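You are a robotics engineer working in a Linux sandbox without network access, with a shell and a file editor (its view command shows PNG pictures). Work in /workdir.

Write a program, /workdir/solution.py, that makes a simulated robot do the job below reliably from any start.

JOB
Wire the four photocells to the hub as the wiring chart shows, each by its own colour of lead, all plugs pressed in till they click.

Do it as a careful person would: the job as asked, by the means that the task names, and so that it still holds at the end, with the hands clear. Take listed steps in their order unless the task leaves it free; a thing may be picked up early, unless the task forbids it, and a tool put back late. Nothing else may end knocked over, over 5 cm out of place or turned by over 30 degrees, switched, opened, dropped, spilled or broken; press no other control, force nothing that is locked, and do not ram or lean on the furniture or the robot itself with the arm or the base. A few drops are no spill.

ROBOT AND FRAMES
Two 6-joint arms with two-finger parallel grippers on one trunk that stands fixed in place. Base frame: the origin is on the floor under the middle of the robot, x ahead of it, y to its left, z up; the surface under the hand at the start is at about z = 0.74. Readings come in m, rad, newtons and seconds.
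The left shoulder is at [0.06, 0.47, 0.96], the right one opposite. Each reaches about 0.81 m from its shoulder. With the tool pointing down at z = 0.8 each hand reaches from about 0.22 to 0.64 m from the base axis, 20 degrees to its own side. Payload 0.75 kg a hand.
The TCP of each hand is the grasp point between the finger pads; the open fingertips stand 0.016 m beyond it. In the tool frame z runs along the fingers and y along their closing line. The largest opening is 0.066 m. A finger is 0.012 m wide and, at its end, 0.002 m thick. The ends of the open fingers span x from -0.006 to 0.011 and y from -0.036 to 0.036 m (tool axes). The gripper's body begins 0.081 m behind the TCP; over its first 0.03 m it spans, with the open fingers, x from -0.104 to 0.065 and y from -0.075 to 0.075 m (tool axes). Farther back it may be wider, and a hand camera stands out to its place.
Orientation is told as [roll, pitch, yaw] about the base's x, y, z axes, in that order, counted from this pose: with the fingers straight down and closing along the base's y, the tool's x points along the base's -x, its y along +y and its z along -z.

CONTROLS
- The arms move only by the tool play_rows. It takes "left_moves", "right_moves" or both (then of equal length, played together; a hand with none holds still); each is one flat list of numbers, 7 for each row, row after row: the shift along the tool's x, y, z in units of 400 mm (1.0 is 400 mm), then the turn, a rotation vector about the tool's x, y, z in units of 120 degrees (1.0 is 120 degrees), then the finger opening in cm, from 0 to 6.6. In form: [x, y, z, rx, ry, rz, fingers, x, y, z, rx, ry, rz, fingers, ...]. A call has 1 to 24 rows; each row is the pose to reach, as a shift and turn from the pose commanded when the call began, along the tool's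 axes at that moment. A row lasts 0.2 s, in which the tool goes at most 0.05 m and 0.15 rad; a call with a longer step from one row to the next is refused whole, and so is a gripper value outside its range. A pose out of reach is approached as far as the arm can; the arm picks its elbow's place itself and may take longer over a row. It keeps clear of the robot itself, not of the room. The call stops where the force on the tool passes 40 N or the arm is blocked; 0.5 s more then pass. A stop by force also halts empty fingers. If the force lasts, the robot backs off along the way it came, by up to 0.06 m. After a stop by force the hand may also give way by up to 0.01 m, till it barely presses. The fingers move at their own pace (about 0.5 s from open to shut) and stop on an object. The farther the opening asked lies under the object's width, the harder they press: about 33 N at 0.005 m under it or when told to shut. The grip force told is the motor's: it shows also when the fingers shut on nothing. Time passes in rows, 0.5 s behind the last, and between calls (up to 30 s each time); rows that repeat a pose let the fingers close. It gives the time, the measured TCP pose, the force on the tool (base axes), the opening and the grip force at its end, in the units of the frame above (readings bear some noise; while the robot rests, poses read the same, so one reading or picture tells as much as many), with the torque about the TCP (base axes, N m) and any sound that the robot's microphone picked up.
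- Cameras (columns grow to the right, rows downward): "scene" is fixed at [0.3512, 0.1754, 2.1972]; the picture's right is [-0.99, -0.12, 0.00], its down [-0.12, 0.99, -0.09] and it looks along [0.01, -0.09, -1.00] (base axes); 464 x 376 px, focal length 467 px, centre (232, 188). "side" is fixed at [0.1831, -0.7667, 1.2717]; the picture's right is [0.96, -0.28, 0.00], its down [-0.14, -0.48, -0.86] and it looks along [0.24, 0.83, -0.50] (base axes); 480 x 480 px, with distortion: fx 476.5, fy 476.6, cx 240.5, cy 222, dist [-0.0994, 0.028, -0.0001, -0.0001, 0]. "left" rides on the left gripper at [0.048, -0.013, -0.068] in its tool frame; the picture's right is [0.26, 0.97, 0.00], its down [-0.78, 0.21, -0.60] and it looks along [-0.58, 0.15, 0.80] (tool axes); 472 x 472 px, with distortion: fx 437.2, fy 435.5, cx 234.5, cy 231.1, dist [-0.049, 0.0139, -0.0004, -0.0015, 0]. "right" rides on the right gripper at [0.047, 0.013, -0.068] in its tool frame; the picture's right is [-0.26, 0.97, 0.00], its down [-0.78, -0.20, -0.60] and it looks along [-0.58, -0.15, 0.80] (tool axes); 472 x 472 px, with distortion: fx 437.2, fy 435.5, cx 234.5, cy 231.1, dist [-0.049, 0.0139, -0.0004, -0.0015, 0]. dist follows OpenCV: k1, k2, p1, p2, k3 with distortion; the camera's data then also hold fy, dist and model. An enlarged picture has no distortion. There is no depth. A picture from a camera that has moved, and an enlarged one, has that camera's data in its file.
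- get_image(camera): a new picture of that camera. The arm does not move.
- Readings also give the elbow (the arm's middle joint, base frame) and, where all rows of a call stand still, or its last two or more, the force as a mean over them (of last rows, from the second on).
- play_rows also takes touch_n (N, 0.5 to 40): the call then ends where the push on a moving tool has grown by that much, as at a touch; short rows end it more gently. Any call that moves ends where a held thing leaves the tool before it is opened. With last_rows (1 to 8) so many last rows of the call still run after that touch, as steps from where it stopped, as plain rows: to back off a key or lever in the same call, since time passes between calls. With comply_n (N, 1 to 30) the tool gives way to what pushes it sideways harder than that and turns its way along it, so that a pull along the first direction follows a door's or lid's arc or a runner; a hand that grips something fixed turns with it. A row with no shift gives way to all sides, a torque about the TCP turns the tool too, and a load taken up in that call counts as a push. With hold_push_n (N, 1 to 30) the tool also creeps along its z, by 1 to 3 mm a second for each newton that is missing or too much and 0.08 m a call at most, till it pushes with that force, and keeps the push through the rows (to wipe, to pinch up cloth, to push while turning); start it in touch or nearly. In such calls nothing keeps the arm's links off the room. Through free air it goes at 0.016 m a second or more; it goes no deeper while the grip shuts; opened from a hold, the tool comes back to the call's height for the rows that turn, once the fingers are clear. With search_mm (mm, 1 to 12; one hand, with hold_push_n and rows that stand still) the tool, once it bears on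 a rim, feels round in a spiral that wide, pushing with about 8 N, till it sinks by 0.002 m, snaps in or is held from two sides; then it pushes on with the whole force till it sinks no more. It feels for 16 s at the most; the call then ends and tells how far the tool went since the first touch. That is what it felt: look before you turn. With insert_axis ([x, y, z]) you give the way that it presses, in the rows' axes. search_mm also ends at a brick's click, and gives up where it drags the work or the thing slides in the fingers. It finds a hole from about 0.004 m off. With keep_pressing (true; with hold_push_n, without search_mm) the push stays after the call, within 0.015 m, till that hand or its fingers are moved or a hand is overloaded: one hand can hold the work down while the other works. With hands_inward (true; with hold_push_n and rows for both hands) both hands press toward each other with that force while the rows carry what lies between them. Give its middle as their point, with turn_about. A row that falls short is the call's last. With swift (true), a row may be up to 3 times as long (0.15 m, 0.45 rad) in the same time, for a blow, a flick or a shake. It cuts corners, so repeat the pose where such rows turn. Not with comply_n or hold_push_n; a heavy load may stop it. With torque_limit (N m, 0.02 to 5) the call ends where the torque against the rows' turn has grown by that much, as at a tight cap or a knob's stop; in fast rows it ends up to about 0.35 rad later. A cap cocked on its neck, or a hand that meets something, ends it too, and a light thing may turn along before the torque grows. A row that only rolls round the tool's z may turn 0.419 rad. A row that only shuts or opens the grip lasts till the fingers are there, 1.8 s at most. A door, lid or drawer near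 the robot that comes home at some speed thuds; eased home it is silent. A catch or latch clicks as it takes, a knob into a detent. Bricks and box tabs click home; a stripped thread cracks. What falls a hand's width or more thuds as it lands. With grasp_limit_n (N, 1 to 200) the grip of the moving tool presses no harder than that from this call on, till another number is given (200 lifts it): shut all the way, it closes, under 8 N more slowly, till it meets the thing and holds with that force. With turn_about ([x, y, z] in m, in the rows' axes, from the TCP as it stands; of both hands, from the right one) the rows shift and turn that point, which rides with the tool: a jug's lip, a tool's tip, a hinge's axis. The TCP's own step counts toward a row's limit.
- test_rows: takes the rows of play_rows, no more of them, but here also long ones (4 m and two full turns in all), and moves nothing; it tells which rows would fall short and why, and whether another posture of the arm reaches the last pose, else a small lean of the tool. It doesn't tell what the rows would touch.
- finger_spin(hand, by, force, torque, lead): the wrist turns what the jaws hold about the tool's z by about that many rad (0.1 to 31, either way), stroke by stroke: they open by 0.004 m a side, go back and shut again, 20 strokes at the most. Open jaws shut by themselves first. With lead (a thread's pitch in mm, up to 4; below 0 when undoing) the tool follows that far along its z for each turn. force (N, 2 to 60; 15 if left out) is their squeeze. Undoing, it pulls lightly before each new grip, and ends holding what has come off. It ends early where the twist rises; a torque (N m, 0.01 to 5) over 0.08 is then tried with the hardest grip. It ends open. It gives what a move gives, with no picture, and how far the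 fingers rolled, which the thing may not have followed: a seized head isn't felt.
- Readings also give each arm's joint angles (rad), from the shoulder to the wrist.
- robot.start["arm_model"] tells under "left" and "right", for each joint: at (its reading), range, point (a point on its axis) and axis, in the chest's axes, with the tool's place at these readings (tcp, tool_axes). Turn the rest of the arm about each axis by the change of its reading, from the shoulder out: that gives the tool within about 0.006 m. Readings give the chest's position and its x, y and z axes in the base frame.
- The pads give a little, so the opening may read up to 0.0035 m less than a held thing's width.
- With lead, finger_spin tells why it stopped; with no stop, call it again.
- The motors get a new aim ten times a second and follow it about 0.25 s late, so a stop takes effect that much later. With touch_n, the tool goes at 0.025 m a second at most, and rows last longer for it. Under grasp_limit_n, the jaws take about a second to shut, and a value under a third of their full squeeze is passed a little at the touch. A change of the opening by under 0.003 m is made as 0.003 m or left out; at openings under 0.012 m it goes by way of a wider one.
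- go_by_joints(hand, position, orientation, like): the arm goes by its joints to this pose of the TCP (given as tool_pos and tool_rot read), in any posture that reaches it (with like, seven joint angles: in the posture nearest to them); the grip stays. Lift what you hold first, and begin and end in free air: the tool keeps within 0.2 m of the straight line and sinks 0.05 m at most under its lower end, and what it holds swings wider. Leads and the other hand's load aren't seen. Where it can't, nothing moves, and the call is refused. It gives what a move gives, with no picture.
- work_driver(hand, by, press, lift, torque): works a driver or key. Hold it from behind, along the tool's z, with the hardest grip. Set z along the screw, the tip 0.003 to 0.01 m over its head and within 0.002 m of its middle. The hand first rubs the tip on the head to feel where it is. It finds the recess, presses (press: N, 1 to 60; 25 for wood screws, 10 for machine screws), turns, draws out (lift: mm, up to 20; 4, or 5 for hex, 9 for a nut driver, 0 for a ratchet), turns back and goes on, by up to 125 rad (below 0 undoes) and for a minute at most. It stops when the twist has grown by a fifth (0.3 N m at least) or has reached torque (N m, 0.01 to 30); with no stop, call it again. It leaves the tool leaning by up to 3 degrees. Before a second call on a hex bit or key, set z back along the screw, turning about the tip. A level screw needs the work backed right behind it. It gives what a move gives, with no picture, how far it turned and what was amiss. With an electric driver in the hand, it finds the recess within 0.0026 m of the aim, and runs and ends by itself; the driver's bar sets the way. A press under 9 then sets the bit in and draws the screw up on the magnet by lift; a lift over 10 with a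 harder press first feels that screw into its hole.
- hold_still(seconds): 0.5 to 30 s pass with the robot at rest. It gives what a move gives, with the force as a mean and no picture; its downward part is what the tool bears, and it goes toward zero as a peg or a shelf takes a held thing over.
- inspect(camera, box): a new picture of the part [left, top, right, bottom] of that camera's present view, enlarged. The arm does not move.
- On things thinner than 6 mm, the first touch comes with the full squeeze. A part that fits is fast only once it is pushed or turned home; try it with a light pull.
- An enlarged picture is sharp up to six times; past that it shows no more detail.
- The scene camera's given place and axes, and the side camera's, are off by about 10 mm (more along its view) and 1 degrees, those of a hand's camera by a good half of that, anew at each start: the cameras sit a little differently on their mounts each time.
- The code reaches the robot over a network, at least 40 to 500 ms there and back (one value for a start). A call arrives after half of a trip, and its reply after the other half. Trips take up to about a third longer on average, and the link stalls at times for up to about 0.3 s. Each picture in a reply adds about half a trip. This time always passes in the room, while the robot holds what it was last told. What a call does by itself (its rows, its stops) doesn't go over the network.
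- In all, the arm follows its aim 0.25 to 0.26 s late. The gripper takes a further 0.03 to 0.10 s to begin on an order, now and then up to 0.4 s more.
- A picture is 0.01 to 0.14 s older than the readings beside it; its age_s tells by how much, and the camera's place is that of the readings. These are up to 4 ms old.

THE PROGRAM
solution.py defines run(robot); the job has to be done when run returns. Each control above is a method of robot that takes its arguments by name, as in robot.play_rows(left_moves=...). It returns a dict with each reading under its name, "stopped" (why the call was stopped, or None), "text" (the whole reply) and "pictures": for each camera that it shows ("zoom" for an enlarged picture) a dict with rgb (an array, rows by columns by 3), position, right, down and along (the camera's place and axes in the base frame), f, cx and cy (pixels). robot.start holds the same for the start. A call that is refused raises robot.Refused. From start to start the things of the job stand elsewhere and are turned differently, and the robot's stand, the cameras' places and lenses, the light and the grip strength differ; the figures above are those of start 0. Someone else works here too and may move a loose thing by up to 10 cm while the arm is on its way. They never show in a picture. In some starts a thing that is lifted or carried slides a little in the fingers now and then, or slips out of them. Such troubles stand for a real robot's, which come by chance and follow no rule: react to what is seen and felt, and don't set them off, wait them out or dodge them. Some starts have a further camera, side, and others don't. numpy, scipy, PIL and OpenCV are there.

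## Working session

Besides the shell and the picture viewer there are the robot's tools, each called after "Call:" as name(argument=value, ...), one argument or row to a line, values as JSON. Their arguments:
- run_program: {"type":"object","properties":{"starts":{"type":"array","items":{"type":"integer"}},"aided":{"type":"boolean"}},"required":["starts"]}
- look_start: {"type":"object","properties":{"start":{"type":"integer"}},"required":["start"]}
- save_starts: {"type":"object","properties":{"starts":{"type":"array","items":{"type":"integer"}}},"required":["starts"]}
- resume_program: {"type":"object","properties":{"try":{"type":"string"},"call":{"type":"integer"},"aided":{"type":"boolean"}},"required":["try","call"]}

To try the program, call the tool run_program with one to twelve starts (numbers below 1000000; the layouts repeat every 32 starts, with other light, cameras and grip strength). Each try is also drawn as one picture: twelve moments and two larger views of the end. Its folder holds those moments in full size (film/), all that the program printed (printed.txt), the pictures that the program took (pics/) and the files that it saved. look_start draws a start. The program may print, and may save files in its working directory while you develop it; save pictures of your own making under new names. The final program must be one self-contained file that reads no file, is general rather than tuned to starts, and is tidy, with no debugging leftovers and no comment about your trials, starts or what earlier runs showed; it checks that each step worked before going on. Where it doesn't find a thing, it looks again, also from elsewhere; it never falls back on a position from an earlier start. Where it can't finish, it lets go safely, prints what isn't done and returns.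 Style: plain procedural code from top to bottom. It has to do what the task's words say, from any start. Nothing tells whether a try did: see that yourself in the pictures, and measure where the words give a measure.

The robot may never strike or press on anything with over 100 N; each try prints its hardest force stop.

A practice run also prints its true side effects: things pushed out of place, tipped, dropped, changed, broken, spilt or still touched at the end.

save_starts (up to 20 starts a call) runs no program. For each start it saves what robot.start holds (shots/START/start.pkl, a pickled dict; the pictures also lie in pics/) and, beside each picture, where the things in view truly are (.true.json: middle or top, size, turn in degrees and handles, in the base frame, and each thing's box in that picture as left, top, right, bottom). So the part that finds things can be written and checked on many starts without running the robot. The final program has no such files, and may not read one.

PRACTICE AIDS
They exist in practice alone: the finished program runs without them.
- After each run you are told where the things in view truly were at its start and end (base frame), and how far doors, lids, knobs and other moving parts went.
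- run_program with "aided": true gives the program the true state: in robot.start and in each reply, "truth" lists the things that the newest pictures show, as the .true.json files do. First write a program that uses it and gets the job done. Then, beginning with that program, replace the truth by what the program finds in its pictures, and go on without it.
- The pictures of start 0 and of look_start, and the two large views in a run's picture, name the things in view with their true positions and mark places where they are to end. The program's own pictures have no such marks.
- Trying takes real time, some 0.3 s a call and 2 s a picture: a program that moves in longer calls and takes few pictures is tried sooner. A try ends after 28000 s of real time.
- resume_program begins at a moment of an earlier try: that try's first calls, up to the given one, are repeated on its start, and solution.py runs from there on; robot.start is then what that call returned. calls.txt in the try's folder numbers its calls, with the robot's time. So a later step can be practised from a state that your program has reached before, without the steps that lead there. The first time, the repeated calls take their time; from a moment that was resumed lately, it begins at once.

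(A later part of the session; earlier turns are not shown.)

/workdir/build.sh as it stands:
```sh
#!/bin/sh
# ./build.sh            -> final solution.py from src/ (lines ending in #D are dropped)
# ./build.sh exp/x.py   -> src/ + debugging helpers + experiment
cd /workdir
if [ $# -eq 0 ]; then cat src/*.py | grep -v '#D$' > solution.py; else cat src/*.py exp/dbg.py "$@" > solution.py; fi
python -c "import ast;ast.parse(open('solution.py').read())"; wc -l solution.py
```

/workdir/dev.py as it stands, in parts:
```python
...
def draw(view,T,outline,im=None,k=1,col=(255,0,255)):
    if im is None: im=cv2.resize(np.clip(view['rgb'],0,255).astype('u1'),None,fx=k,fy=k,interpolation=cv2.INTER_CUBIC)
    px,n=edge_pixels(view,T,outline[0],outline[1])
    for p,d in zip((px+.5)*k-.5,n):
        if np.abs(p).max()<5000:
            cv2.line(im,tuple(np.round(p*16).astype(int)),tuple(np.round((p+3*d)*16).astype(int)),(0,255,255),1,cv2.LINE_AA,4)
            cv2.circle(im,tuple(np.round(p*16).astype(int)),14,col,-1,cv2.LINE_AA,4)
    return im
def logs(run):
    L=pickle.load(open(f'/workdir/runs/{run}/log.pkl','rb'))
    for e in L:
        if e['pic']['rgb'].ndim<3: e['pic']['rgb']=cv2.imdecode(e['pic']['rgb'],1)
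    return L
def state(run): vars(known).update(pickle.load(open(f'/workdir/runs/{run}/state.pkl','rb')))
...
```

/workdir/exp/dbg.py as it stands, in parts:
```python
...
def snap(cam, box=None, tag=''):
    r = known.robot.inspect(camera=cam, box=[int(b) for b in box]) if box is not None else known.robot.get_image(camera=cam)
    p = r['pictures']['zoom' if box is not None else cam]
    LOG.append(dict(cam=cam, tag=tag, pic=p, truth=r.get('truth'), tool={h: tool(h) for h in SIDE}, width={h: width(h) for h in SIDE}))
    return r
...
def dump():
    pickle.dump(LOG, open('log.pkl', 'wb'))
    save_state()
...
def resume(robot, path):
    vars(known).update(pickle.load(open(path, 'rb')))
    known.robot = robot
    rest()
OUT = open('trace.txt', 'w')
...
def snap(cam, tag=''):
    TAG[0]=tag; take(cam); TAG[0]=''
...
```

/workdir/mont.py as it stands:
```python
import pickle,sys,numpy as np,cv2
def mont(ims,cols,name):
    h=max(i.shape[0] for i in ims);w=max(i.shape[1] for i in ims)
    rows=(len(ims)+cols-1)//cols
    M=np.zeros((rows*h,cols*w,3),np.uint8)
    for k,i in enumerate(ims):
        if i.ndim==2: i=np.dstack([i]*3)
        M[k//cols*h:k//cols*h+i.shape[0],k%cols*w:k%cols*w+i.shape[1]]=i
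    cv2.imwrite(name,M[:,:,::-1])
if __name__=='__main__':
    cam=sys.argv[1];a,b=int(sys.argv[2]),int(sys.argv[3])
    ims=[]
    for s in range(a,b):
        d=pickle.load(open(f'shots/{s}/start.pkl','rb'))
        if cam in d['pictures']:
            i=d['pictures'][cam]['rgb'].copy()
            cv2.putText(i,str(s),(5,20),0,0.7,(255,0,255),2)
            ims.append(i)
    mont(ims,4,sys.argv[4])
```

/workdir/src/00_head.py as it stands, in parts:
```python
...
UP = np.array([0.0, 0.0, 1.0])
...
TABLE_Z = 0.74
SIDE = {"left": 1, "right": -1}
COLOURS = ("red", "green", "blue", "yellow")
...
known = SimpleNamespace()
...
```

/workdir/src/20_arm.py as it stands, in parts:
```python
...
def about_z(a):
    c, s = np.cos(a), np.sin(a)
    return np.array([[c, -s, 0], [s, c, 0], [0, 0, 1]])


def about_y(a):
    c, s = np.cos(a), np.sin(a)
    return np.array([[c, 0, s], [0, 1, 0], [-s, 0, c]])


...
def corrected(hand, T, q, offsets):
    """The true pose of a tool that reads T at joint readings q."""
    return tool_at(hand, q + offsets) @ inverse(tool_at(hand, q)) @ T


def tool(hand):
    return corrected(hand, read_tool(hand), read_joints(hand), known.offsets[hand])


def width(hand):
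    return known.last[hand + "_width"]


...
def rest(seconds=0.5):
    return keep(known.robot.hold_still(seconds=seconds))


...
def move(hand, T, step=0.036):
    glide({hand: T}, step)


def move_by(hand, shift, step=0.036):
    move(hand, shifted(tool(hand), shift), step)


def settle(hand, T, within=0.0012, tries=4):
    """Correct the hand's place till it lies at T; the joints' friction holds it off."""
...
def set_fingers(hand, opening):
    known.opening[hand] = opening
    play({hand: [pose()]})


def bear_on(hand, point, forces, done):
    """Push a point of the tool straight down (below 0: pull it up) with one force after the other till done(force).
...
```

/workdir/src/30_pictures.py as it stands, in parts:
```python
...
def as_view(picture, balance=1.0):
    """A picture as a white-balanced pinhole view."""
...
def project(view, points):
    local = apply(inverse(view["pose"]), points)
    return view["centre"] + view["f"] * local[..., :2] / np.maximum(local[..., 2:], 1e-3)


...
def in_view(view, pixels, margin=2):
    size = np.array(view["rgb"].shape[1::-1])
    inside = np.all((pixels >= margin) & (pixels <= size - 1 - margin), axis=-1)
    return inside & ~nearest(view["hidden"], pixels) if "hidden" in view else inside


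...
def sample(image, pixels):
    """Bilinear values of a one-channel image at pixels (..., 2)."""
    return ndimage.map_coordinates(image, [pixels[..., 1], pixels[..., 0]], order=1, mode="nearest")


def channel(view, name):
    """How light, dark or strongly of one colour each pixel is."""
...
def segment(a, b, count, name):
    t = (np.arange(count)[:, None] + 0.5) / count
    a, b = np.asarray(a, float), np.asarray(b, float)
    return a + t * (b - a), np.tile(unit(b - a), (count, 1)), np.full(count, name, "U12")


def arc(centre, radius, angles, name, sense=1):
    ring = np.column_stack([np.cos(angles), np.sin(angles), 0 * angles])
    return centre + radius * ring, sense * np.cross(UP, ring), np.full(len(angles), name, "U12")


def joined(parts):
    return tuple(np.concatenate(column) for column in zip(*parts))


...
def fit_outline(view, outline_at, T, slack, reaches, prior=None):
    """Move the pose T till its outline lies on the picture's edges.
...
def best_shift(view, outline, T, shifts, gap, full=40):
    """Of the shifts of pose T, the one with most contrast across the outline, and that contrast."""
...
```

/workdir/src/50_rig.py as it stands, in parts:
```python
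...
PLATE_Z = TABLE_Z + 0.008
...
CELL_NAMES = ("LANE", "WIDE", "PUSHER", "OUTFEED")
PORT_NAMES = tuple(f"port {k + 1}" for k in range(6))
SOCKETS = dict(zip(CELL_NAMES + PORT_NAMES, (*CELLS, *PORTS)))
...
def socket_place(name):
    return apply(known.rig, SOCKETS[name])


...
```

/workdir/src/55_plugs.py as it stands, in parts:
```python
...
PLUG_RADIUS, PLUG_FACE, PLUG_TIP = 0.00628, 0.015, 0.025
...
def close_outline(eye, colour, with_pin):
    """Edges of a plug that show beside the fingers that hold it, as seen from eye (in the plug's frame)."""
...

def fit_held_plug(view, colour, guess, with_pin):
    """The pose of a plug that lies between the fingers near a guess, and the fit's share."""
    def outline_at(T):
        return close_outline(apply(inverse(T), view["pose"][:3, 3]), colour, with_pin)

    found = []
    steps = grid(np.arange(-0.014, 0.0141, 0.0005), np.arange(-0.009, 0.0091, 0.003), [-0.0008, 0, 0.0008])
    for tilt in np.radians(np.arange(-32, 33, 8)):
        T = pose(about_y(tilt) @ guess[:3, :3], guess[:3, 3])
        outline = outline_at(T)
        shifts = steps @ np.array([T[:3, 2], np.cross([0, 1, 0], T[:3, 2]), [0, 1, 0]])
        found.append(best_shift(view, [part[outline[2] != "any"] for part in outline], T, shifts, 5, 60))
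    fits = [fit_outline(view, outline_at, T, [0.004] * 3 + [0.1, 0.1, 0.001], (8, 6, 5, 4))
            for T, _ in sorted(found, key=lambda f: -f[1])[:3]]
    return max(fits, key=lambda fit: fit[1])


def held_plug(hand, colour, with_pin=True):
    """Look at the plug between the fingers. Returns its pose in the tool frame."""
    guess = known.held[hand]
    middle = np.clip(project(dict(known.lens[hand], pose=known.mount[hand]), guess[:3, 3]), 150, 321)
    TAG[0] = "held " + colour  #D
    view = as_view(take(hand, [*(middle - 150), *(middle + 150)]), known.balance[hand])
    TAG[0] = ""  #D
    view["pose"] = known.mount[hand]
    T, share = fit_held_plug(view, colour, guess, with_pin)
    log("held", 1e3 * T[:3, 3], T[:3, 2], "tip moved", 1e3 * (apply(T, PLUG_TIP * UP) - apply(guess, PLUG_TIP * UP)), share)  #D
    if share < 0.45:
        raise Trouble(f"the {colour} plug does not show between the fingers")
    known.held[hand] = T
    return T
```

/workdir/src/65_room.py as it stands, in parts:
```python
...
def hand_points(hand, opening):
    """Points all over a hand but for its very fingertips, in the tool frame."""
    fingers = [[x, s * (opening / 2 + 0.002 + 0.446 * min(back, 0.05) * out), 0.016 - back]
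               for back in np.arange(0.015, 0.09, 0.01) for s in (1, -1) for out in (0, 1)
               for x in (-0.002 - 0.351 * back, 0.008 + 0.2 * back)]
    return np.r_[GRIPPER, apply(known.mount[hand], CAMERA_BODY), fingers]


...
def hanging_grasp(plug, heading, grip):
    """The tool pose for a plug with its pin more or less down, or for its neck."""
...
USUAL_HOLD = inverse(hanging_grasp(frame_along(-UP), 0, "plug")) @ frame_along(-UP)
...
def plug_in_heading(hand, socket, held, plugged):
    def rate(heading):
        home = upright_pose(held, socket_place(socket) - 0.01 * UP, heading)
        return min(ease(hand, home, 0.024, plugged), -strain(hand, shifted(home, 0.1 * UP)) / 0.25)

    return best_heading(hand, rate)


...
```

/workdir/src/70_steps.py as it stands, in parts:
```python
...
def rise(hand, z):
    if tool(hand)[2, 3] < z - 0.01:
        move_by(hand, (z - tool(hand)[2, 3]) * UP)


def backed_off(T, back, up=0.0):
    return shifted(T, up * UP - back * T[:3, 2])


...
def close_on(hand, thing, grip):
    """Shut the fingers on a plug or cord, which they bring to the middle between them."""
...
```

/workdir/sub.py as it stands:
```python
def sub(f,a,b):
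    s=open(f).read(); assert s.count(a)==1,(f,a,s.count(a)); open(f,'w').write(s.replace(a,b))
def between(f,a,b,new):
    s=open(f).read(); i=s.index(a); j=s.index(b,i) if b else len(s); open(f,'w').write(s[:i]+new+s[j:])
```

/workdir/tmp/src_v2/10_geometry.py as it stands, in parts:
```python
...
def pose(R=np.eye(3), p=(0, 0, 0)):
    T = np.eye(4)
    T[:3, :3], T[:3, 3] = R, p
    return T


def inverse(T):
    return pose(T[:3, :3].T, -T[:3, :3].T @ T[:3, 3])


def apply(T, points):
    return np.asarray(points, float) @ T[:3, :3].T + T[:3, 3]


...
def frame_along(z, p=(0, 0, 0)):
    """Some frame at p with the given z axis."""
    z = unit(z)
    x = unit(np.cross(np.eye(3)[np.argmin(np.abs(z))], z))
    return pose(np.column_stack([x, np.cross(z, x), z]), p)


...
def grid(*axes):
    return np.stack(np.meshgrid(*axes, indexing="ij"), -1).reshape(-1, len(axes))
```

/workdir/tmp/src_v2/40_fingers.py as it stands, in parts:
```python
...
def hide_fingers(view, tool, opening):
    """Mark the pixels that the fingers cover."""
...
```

View /workdir/tmp/a.png

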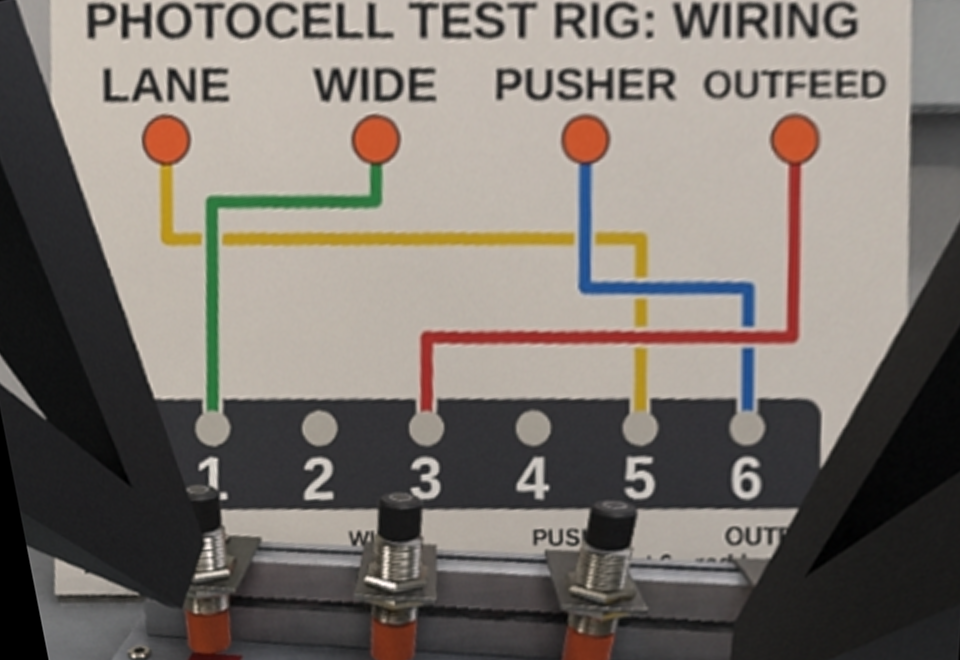

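```bash
cd /workdir && cat > src/52_chart.py <<'EOF'


# ---------------------------------------------------------------- the chart

# The chart's frame: in the middle of its lower edge, x up the sheet, z out of it.
CHART_LEAN = about_y(np.radians(-60))
CHART_BOX = ([0, -0.21, -0.2], [0.306, 0.21, 0])
DRAWN_CELLS = np.array([[0.228, (1.5 - k) * 0.105, 0] for k in range(4)])
DRAWN_PORTS = np.array([[0.084, (2.5 - k) * 0.0534, 0] for k in range(6)])


def chart_outline():
    """Edges of the circles that stand for photocells and ports, and of the bar that stands for the hub."""
    angles = (np.arange(8) + 0.5) * np.pi / 4
    bar = [[0.0435, -0.1705, 0], [0.098, -0.1705, 0], [0.098, 0.1705, 0], [0.0435, 0.1705, 0]]
    return joined([arc(centre, 0.0115, angles, "red") for centre in DRAWN_CELLS]
                  + [arc(centre, 0.009, angles, "light") for centre in DRAWN_PORTS]
                  + [segment(bar[k], bar[(k + 1) % 4], 12 if k % 2 else 4, "dark") for k in range(4)])


def find_chart(view):
    """The pose of the chart, which stands behind the rig, and the fit's share."""
    outline, foot = chart_outline(), apply(known.rig, [0.22, 0, TABLE_Z - PLATE_Z])
    shifts = grid(np.arange(-0.12, 0.13, 0.008), np.arange(-0.26, 0.261, 0.006), [0])
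    T, _ = max((best_shift(view, outline, pose(about_z(yaw) @ CHART_LEAN, foot), shifts, 4)
                for yaw in np.arange(-0.3, 0.31, 0.05)), key=lambda found: found[1])
    return fit_outline(view, lambda _: outline, T, [0.01] * 3 + [0.03] * 3, (8, 6, 4, 3))


def drawn_colours(view, chart):
    """For each socket whose place on the chart is in view, the colour of the line that ends there, or None."""
    stub, colours = grid(np.linspace(-0.004, 0.004, 5), [-0.0015, 0, 0.0015], [0]), {}
    for name, place in zip(SOCKETS, np.r_[DRAWN_CELLS - [0.02, 0, 0], DRAWN_PORTS + [0.022, 0, 0]]):
        pixels = project(view, apply(chart, place + stub))
        if in_view(view, pixels, 4).all():
            tints = [np.median(sample(channel(view, colour + " tint"), pixels)) for colour in COLOURS]
            log(name, np.round(tints))  #D
            colours[name] = COLOURS[np.argmax(tints)] if max(tints) > 35 else None
    return colours


def wiring_from(colours):
    """For each colour its photocell and port, or None if what was read makes no whole wiring."""
    ends = {colour: [[name for name in names if colours.get(name) == colour] for names in (CELL_NAMES, PORT_NAMES)]
            for colour in COLOURS}
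    if all(len(cells) == len(ports) == 1 for cells, ports in ends.values()):
        return {colour: (cells[0], ports[0]) for colour, (cells, ports) in ends.items()}
    return None
EOF
cat > tmp/ch2.py <<'EOF'
exec(open('dev.py').read())
import sys
out=[]
def log(*a): out.append(a)
for run in sorted(glob.glob('runs/020_*'))+sorted(glob.glob('runs/014_*')):
    run=run[5:]
    try: state(run); L=logs(run)
    except Exception as e: print(run,e); continue
    for h,idx in (('left',range(9,15)),('right',range(15,21))):
        S=[s for s in known.sightings if s['hand']==h]
        for s,i in list(zip(S,idx))[4:]:
            if i>=len(L) or L[i]['cam']!=h: continue
            v=as_view(L[i]['pic'],known.balance[h]); tl=corrected(h,s['tool'],s['joints'],known.offsets[h]); v['pose']=tl@known.mount[h]; hide_fingers(v,tl,.066)
            t=time.time(); T,sh=find_chart(v); out.clear(); c=drawn_colours(v,T)
            m=np.array([o[1] for o in out]).max(1) if out else []
            print(run,i,round(sh,2),T[:3,3]-known.rig[:3,3],''.join((c[n] or '-')[0] if n in c else '?' for n in SOCKETS),m,round(time.time()-t,1))
EOF
python tmp/ch2.py 2>&1 | cut -c1-170
```

```text
020_start0 13 0.91 [ 0.2093 -0.0008 -0.0054] ygbrg-r-yb [ 87.  71. 103.  94.  72.   6. 100.   6.  81. 112.] 0.5
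020_start0 14 0.93 [ 0.2075 -0.0002 -0.0066] ygbrg-r-yb [ 84.  72. 112. 107.  75.   5. 106.   5.  85. 115.] 0.5
020_start0 19 0.9 [ 0.2085 -0.0006 -0.0057] ygbrg-r-yb [ 86.  72.  99.  99.  75.   9. 101.   9.  81. 108.] 0.5
020_start0 20 0.93 [ 0.2081 -0.0005 -0.0057] ?gbrg-r-yb [ 73. 107. 101.  79.   9. 106.   9.  84. 111.] 0.5
020_start2 13 0.93 [ 0.2    -0.0476 -0.0061] ygbrg-r-yb [81. 67. 90. 90. 69.  7. 90.  6. 73. 88.] 0.5
020_start2 14 0.94 [ 0.1988 -0.047  -0.0074] ygb?g-r-y? [ 83.  71. 105.  73.   7.  95.   7.  81.] 0.5
020_start2 19 0.91 [ 0.1999 -0.0479 -0.0049] ygbrg-r-yb [ 92.  77. 110. 108.  79.   9. 107.  10.  91. 112.] 0.5
020_start2 20 0.92 [ 0.1986 -0.0477 -0.0055] ?gbrg-r-yb [ 79. 114. 111.  81.   9. 111.   9.  91. 119.] 0.5
020_start3 13 0.92 [ 0.2047  0.0288 -0.0052] ygbr?-r-yb [ 81.  66. 101. 100.   7. 101.   7.  78. 111.] 0.5
020_start3 14 0.93 [ 0.2031  0.0295 -0.0058] ygbrg-r-yb [ 85.  70. 112. 103.  73.   7. 106.   7.  86. 112.] 0.4
020_start3 19 0.91 [ 0.2041  0.0302 -0.005 ] ygbrg-r-yb [ 82.  66. 107. 106.  72.   9. 103.   8.  81. 111.] 0.5
020_start3 20 0.93 [ 0.2026  0.0292 -0.0063] ?gbr?-r-yb [ 70. 110. 102.   9. 105.   9.  81. 111.] 0.4
020_start5 13 0.96 [ 0.2376 -0.0759 -0.0062] ygb?g-r-?? [ 95.  74. 112.  75.   7. 101.   6.] 0.4
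020_start5 14 0.95 [ 0.2355 -0.0753 -0.007 ] ygb?g-r-?? [ 96.  77. 118.  78.   7. 105.   6.] 0.5
020_start5 19 0.96 [ 0.2375 -0.0754 -0.0046] ygb?g-r-y? [78. 65. 91. 70.  9. 92.  9. 81.] 0.4
020_start5 20 0.94 [ 0.2357 -0.0758 -0.0055] ygbrg-r-y? [ 81.  72. 100.  93.  75.  10.  95.   9.  80.] 0.4
014_start0 13 0.91 [ 0.2091 -0.002  -0.0058] ygbrg-r-yb [ 88.  70. 104.  91.  72.   5. 101.   5.  83. 110.] 0.5
014_start0 14 0.94 [ 0.2078 -0.0011 -0.0065] ygbrg-r-yb [ 85.  71. 111. 105.  76.   5. 106.   5.  85. 116.] 0.5
014_start0 19 0.91 [ 0.2084 -0.0015 -0.0056] ygbrg-r-yb [ 83.  72. 101. 101.  75.   9. 100.   9.  83. 107.] 0.5
014_start0 20 0.92 [ 0.2078 -0.0013 -0.0047] ?gbrg-r-yb [ 74. 107. 102.  79.   9. 104.   9.  84. 111.] 0.5
014_start2 13 0.93 [ 0.1997 -0.0481 -0.0056] ygbrg-r-yb [81. 68. 84. 90. 69.  7. 89.  7. 75. 90.] 0.5
014_start2 14 0.95 [ 0.199  -0.0472 -0.0072] ygb?g-r-y? [ 80.  73. 105.  73.   7.  94.   7.  83.] 0.5
014_start2 19 0.91 [ 0.1993 -0.0482 -0.0047] ygbrg-r-yb [ 92.  76. 109. 106.  79.   9. 105.   9.  90. 111.] 0.5
014_start2 20 0.93 [ 0.1988 -0.0476 -0.0051] ?gbrg-r-yb [ 80. 116. 108.  81.  10. 111.   9.  92. 119.] 0.5
014_start3 13 0.91 [ 0.2046  0.0286 -0.0052] ygbrg-r-yb [ 80.  66. 100.  95.  72.   6. 100.   7.  80. 108.] 0.4
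014_start3 14 0.92 [ 0.2032  0.0291 -0.006 ] ygbrg-r-yb [ 81.  68. 110. 105.  71.   7. 105.   7.  85. 114.] 0.5
014_start3 19 0.9 [ 0.2042  0.0297 -0.0056] ygbrg-r-yb [ 81.  67. 107. 104.  72.   9. 100.   8.  80. 111.] 0.5
014_start3 20 0.93 [ 0.2028  0.029  -0.0067] ?gbr?-r-yb [ 70. 109. 102.  10. 104.   9.  80. 112.] 0.5
014_start9 13 0.92 [ 0.2169 -0.0544 -0.0049] ygb?g-r-y? [ 79.  65. 105.  71.   7. 101.   7.  78.] 0.5
014_start9 14 0.97 [ 0.2152 -0.0539 -0.0062] ygb?g-r-?? [ 81.  71. 114.  74.   8. 106.   7.] 0.5
014_start9 19 0.95 [ 0.2177 -0.0536 -0.0053] ygbrg-r-y? [ 80.  64. 104. 104.  71.   9. 100.   9.  84.] 0.5
014_start9 20 0.94 [ 0.2152 -0.0536 -0.0062] ygbrg-r-yb [ 82.  72. 109.  99.  71.   9. 101.   8.  84. 107.] 0.5
```

```bash
cd /workdir
cat > exp/e12.py <<'EOF'
def run(robot):
    resume(robot,'/workdir/runs/021_start3/state.pkl')
    hand,colour,socket='right','red','OUTFEED'
    known.seated={'port 3':'red'}
    try:
        place=socket_place(socket)
        heading,r=plug_in_heading(hand,socket,USUAL_HOLD,known.seated); log(heading,r)
        plug=frame_along(-UP,place+PLUG_FACE*UP)
        grasp=hanging_grasp(plug,heading,'plug')
        rise(hand,0.95); known.opening[hand]=0.026
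        move(hand,backed_off(grasp,0.05,0.06)); move(hand,backed_off(grasp,0.04)); snap(hand,'before')
        move(hand,backed_off(grasp,0.01),0.01); settle(hand,grasp,0.001); close_on(hand,plug,'plug')
        held=held_plug(hand,colour,False); tip=apply(held,PLUG_TIP*UP)
        def done(force):
            d=apply(tool(hand), tip) - place
            log("  pull", force, (1e3 * d).round(1), known.last[hand + "_ft_force"], known.last.get("heard"), 1e3*width(hand))
            return d[2]>-0.003
        bear_on(hand, tip, -np.arange(4, 37, 3), done)
        move_by(hand,0.02*UP,0.01)
        held=held_plug(hand,colour)
        set_fingers(hand,0.03); set_fingers('left',0); log([1e3*rest()['left_width'] for _ in range(4)])
    except Exception as e:
        import traceback; traceback.print_exc(file=OUT); print('FAILED',repr(e))
    finally:
        dump()
EOF
./build.sh exp/e12.py; tail -1 runs/021_start3/calls.txt
```

```text
1382 solution.py
179 204.2 s get_image
```

Call:
resume_program(
  try="021_start3",
  call=179,
)

```text
start 3: the program ran to its end; ended at 236 s after 30 calls; force stops 0; side effects: none; picture: runs/022_start3/film.png
truly, at the start (base frame, m): yellow lead middle [0.533, -0.315, 0.743]; yellow plug middle [0.407, -0.341, 0.746], turned -67.0 degrees; yellow plug middle [0.426, -0.385, 0.746], turned -67.0 degrees; green lead middle [0.508, 0.339, 0.743]; green plug middle [0.384, 0.307, 0.746], turned -64.0 degrees; green plug middle [0.405, 0.263, 0.746], turned -64.0 degrees; blue lead middle [0.387, 0.342, 0.743]; blue plug middle [0.275, 0.344, 0.746], turned -103.0 degrees; blue plug middle [0.264, 0.297, 0.746], turned -103.0 degrees; red lead middle [0.517, -0.192, 0.743]; red plug middle [0.393, -0.162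, 0.746], turned -93.0 degrees; red plug middle [0.39, -0.21, 0.746], turned -93.0 degrees; wiring chart middle [0.697, 0.067, 0.873], turned -85.0 degrees
truly, at the end (base frame, m): yellow lead middle [0.533, -0.315, 0.743]; yellow plug middle [0.407, -0.341, 0.746], turned -67.0 degrees; yellow plug middle [0.426, -0.385, 0.746], turned -67.0 degrees; green lead middle [0.508, 0.339, 0.743]; green plug middle [0.384, 0.307, 0.746], turned -64.0 degrees; green plug middle [0.405, 0.263, 0.746], turned -64.0 degrees; blue lead middle [0.387, 0.342, 0.743]; blue plug middle [0.275, 0.344, 0.746], turned -103.0 degrees; blue plug middle [0.264, 0.297, 0.746], turned -103.0 degrees; red lead middle [0.492, 0.042, 0.817]; red plug middle [0.399, 0.049, 0.801], turned 10.0 degrees; red plug middle [0.481, -0.023, 0.761], turned -112.0 degrees; wiring chart middle [0.697, 0.067, 0.873], turned -85.0 degrees
```

```bash
cd /workdir && cat runs/022_start3/trace.txt | cut -c1-170
```

```text
205 0.087 1
214 grip right plug 0.011 33.2
214 held [8.6156 0.87   6.6083] [ 0.8175 -0.0031  0.5759] tip moved [ 3.2184  0.7923 -4.9939] 0.655
215   pull -4 [-6.   0.1 -9.6] [-4.5, -5.9, -4.7] None 11.4
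217   pull -7 [-5.9  0.2 -9.5] [-0.9, 0.5, -7.0] None 11.4
218   pull -10 [-5.9  0.2 -9.4] [-2.3, -3.2, -10.2] None 11.4
219   pull -13 [-5.8  0.1 -9.1] [-2.7, -5.1, -14.3] None 11.4
220   pull -16 [-5.5 -0.1 -8.4] [-5.3, -5.9, -15.7] None 11.4
221   pull -19 [-4.7  0.  -6.8] [0.5, 1.3, -17.8] None 11.4
223   pull -22 [-4.4  0.  -6.3] [-2.7, -2.8, -21.1] None 11.4
224   pull -25 [-4.   0.1 -5.2] [-3.1, -1.1, -21.6] None 11.4
225   pull -28 [-3.5  0.2 -4.3] [-1.9, -2.6, -25.7] None 11.4
226   pull -31 [13.4 15.9 56.2] [-0.2, 0.8, -3.3] pop 11.5
229 held [ 9.4615  0.0131 11.6568] [ 0.8862 -0.0177  0.463 ] tip moved [ 2.5631 -1.221   2.2249] 0.771
236 [0.0, 0.0, 0.0, 0.0]
```

```bash
cd /workdir
cat > tmp/t1.py <<'EOF'
exec(open('dev.py').read())
run,h='022_start3','right'
state(run); ims=[]
for i,e in enumerate(logs(run)):
    if e['tag'].startswith('held'):
        v=as_view(e['pic'],known.balance[h]); v['pose']=known.mount[h]; c='red'; P=e['held'][h]; pin=i>1
        T,s=fit_held_plug(v,c,P,pin); print(s,1e3*T[:3,3]); v['rgb']=v['rgb']*1.4
        ims.append(draw(v,T,close_outline(apply(inverse(T),v['pose'][:3,3]),c,pin),col=(0,255,0)))
mont(ims,2,'tmp/a.png')
EOF
python tmp/t1.py
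```

```text
0.6549454149706609 [8.6156 0.87   6.6083]
0.7714285714285715 [ 9.4615  0.0131 11.6568]
```

View /workdir/tmp/a.png

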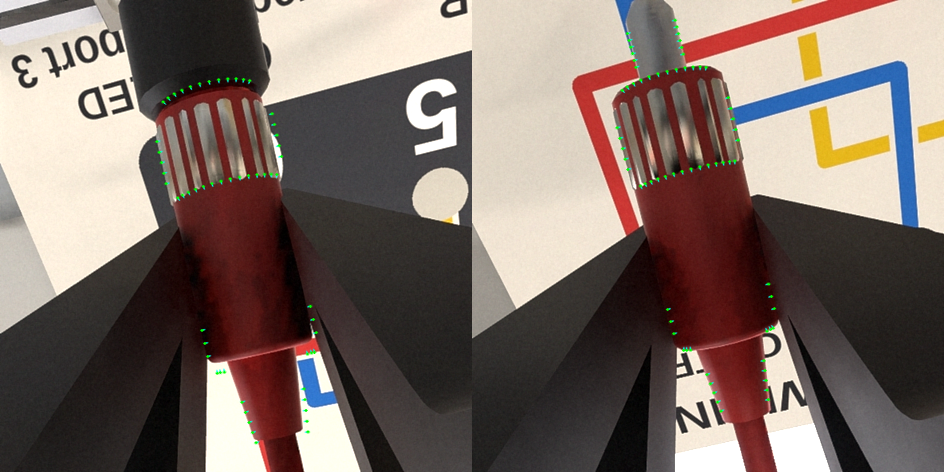

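```bash
cd /workdir && cat > tmp/ed.py <<'EOF'
from sub import *
f='src/55_plugs.py'
between(f,'def fit_held_plug(','def held_plug(','''def fit_held_plug(view, colour, guess, free):
    """The pose of a plug that lies between the fingers near a guess, and the fit's share.

    A plug that isn't free has its pin in a socket, and has at most slid along itself.
    """
    def outline_at(T):
        return close_outline(apply(inverse(T), view["pose"][:3, 3]), colour, free)

    found = []
    steps = grid(np.arange(-0.014, 0.0141, 0.0005), np.arange(-3, 4) * 0.003 if free else [0], [-0.0008, 0, 0.0008])
    for tilt in np.radians(np.arange(-32, 33, 8) if free else [-8, 0, 8]):
        T = pose(about_y(tilt) @ guess[:3, :3], guess[:3, 3])
        outline = outline_at(T)
        shifts = steps @ np.array([T[:3, 2], np.cross([0, 1, 0], T[:3, 2]), [0, 1, 0]])
        found.append(best_shift(view, [part[outline[2] != "any"] for part in outline], T, shifts, 5, 60))
    slack = [0.004 if free else 0.0003] * 2 + [0.004, 0.1, 0.1, 0.001]
    fits = [fit_outline(view, outline_at, T, slack, reaches) for T, _ in sorted(found, key=lambda f: -f[1])[:3]
            for reaches in ((8, 6, 5, 4), (5, 4, 4))]
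    return max(fits, key=lambda fit: fit[1])


''')
sub(f,'def held_plug(hand, colour, with_pin=True):','def held_plug(hand, colour, free=True):')
sub(f,'guess[:3, 3]), 150, 321)','apply(guess, 0.003 * UP)), 155, 316)')
sub(f,'[*(middle - 150), *(middle + 150)]','[*(middle - 155), *(middle + 155)]')
sub(f,'colour, guess, with_pin)\n    log','colour, guess, free)\n    log')
f='src/65_room.py'
sub(f,'"""Points all over a hand but for its very fingertips, in the tool frame."""','"""Points all over a hand, in the tool frame."""')
sub(f,'np.arange(0.015, 0.09, 0.01)','np.arange(0, 0.09, 0.01)')
EOF
PYTHONPATH=. python tmp/ed.py; python tmp/t1.py
cat > tmp/reach.py <<'EOF'
exec(open('dev.py').read())
def log(*a): pass
state('020_start0'); R=pickle.load(open('tmp/rigs.pkl','rb')); print(type(R), R[0] if not isinstance(R,dict) else list(R.items())[0])
CH=dict(red=('OUTFEED','port 3'),green=('WIDE','port 1'),blue=('PUSHER','port 6'),yellow=('LANE','port 5'))
known.chart=None
for s in range(32):
    r=np.array(R[s]); known.rig=r if r.shape==(4,4) else pose(p=[r[0],r[1],PLATE_Z])
    line=''
    for c,so in CH.items():
        others=[x for k in CH.values() for x in k]
        line+=f' {c[0]}: '+' '.join(h[0]+'/'.join(f"{plug_in_heading(h,x,USUAL_HOLD,[o for o in others if o!=x])[1]:4.1f}" for x in so) for h in SIDE)
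    print(f'{s:2d}',known.rig[:2,3].round(2),line)
EOF
python tmp/reach.py
```

```text
0.7612022513356702 [ 6.7669  0.0494 11.5034]
0.7714285714285715 [ 9.4615  0.0131 11.6568]
<class 'list'> [0.3987 0.0804 0.748 ]
 0 [0.4  0.08]  r: l 0.5/ 0.7 r 0.7/ 0.7 g: l 0.7/ 0.8 r 0.3/ 0.2 b: l 0.7/ 0.6 r 0.4/ 0.7 y: l 0.7/ 0.7 r-1.0/ 0.5
 1 [0.35 0.03]  r: l 0.6/ 0.7 r 0.7/ 0.7 g: l 0.7/ 0.8 r 0.3/ 0.7 b: l 0.7/ 0.4 r 0.8/ 0.7 y: l 0.7/ 0.7 r 0.4/ 0.7
 2 [0.36 0.13]  r: l 0.8/ 0.7 r 0.7/ 0.5 g: l 0.7/ 0.8 r 0.1/-0.0 b: l 0.7/ 0.7 r 0.3/ 0.7 y: l 0.7/ 0.7 r-1.0/ 0.4
 3 [0.4  0.03]  r: l 0.5/ 0.7 r 0.7/ 0.7 g: l 0.7/ 0.7 r 0.3/ 0.5 b: l 0.7/ 0.3 r 0.7/ 0.7 y: l 0.7/ 0.7 r-0.2/ 0.7
 4 [ 0.3  -0.02]  r: l 0.5/ 0.3 r 0.7/ 0.4 g: l 0.7/ 0.8 r 0.8/ 0.4 b: l 0.7/ 0.1 r 0.8/ 0.8 y: l 0.7/ 0.4 r 0.5/ 0.4
 5 [ 0.35 -0.02]  r: l 0.4/ 0.7 r 0.7/ 0.7 g: l 0.7/ 0.7 r 0.8/ 0.7 b: l 0.7/-0.0 r 0.8/ 0.7 y: l 0.7/ 0.7 r 0.5/ 0.7
 6 [0.4  0.03]  r: l 0.5/ 0.7 r 0.7/ 0.7 g: l 0.7/ 0.7 r 0.3/ 0.5 b: l 0.7/ 0.3 r 0.8/ 0.7 y: l 0.7/ 0.7 r 0.0/ 0.7
 7 [ 0.4  -0.07]  r: l-1.0/ 0.7 r 0.7/ 0.7 g: l 0.7/ 0.7 r 0.8/ 0.7 b: l 0.4/-0.0 r 0.8/ 0.7 y: l 0.7/ 0.5 r 0.4/ 0.7
 8 [ 0.35 -0.02]  r: l 0.4/ 0.7 r 0.7/ 0.7 g: l 0.7/ 0.7 r 0.8/ 0.7 b: l 0.7/ 0.1 r 0.8/ 0.7 y: l 0.7/ 0.7 r 0.5/ 0.7
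 9 [0.35 0.03]  r: l 0.6/ 0.7 r 0.7/ 0.7 g: l 0.7/ 0.8 r 0.3/ 0.7 b: l 0.7/ 0.3 r 0.8/ 0.7 y: l 0.7/ 0.7 r 0.4/ 0.7
10 [ 0.45 -0.07]  r: l-1.0/ 0.7 r 0.7/ 0.6 g: l 0.5/ 0.7 r 0.7/ 0.7 b: l-0.5/-0.0 r 0.8/ 0.7 y: l 0.7/ 0.4 r 0.2/ 0.7
11 [0.35 0.03]  r: l 0.6/ 0.7 r 0.7/ 0.7 g: l 0.7/ 0.8 r 0.3/ 0.7 b: l 0.7/ 0.3 r 0.8/ 0.7 y: l 0.7/ 0.7 r 0.4/ 0.7
12 [ 0.35 -0.07]  r: l-0.6/ 0.7 r 0.7/ 0.7 g: l 0.7/ 0.7 r 0.8/ 0.7 b: l 0.5/-0.0 r 0.8/ 0.8 y: l 0.7/ 0.7 r 0.5/ 0.7
13 [0.4  0.03]  r: l 0.5/ 0.7 r 0.7/ 0.7 g: l 0.7/ 0.7 r 0.3/ 0.5 b: l 0.7/ 0.3 r 0.7/ 0.7 y: l 0.7/ 0.7 r-0.3/ 0.7
14 [0.4  0.08]  r: l 0.5/ 0.7 r 0.7/ 0.7 g: l 0.6/ 0.7 r 0.3/ 0.2 b: l 0.7/ 0.6 r 0.3/ 0.7 y: l 0.7/ 0.7 r-1.0/ 0.5
15 [0.35 0.13]  r: l 0.8/ 0.7 r 0.7/ 0.5 g: l 0.7/ 0.8 r 0.1/-0.1 b: l 0.7/ 0.7 r 0.3/ 0.7 y: l 0.7/ 0.7 r-1.0/ 0.4
16 [0.45 0.08]  r: l 0.5/ 0.7 r 0.7/ 0.6 g: l 0.7/ 0.7 r-1.0/-0.0 b: l 0.7/ 0.5 r 0.2/ 0.7 y: l 0.7/ 0.7 r-1.0/ 0.5
17 [0.4  0.13]  r: l 0.8/ 0.7 r 0.7/ 0.4 g: l 0.7/ 0.8 r-1.0/-1.0 b: l 0.7/ 0.7 r 0.3/ 0.7 y: l 0.7/ 0.7 r-1.0/ 0.4
18 [ 0.35 -0.02]  r: l 0.4/ 0.7 r 0.7/ 0.7 g: l 0.7/ 0.7 r 0.8/ 0.7 b: l 0.7/-0.0 r 0.8/ 0.7 y: l 0.7/ 0.7 r 0.5/ 0.7
19 [0.3  0.08]  r: l 0.8/ 0.4 r 0.7/ 0.4 g: l 0.7/ 0.7 r 0.5/ 0.4 b: l 0.7/ 0.1 r 0.8/ 0.8 y: l 0.7/ 0.4 r 0.1/ 0.4
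20 [0.35 0.03]  r: l 0.6/ 0.7 r 0.7/ 0.7 g: l 0.7/ 0.8 r 0.3/ 0.7 b: l 0.7/ 0.3 r 0.8/ 0.7 y: l 0.7/ 0.7 r 0.4/ 0.7
21 [ 0.4  -0.02]  r: l 0.2/ 0.7 r 0.7/ 0.7 g: l 0.7/ 0.7 r 0.5/ 0.7 b: l 0.6/-0.0 r 0.8/ 0.7 y: l 0.7/ 0.7 r 0.5/ 0.7
22 [ 0.35 -0.02]  r: l 0.4/ 0.7 r 0.7/ 0.7 g: l 0.7/ 0.7 r 0.8/ 0.7 b: l 0.7/-0.0 r 0.8/ 0.7 y: l 0.7/ 0.7 r 0.5/ 0.7
23 [ 0.35 -0.07]  r: l-1.0/ 0.7 r 0.7/ 0.7 g: l 0.7/ 0.7 r 0.8/ 0.7 b: l 0.5/-0.0 r 0.8/ 0.8 y: l 0.7/ 0.7 r 0.5/ 0.7
24 [0.45 0.08]  r: l 0.5/ 0.7 r 0.7/ 0.5 g: l 0.7/ 0.7 r-1.0/-0.1 b: l 0.7/ 0.5 r 0.2/ 0.7 y: l 0.7/ 0.7 r-1.0/ 0.4
25 [ 0.4  -0.07]  r: l-1.0/ 0.7 r 0.7/ 0.7 g: l 0.7/ 0.7 r 0.8/ 0.7 b: l 0.3/-0.0 r 0.8/ 0.7 y: l 0.7/ 0.6 r 0.4/ 0.7
26 [0.4  0.08]  r: l 0.5/ 0.7 r 0.7/ 0.7 g: l 0.6/ 0.7 r 0.3/ 0.2 b: l 0.7/ 0.6 r 0.3/ 0.7 y: l 0.7/ 0.7 r-1.0/ 0.5
27 [ 0.35 -0.07]  r: l-0.2/ 0.7 r 0.7/ 0.7 g: l 0.7/ 0.7 r 0.8/ 0.7 b: l 0.6/-0.0 r 0.8/ 0.8 y: l 0.7/ 0.7 r 0.5/ 0.7
28 [ 0.35 -0.02]  r: l 0.4/ 0.7 r 0.7/ 0.7 g: l 0.7/ 0.7 r 0.8/ 0.7 b: l 0.7/-0.0 r 0.8/ 0.7 y: l 0.7/ 0.7 r 0.5/ 0.7
29 [0.35 0.13]  r: l 0.8/ 0.7 r 0.7/ 0.6 g: l 0.7/ 0.8 r 0.1/-0.0 b: l 0.7/ 0.7 r 0.3/ 0.7 y: l 0.7/ 0.7 r-1.0/ 0.4
30 [0.4  0.08]  r: l 0.5/ 0.7 r 0.7/ 0.7 g: l 0.6/ 0.7 r 0.3/ 0.2 b: l 0.7/ 0.6 r 0.3/ 0.7 y: l 0.7/ 0.7 r-1.0/ 0.5
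31 [ 0.35 -0.02]  r: l 0.4/ 0.7 r 0.7/ 0.7 g: l 0.7/ 0.7 r 0.7/ 0.7 b: l 0.7/-0.0 r 0.8/ 0.7 y: l 0.7/ 0.7 r 0.5/ 0.7
```

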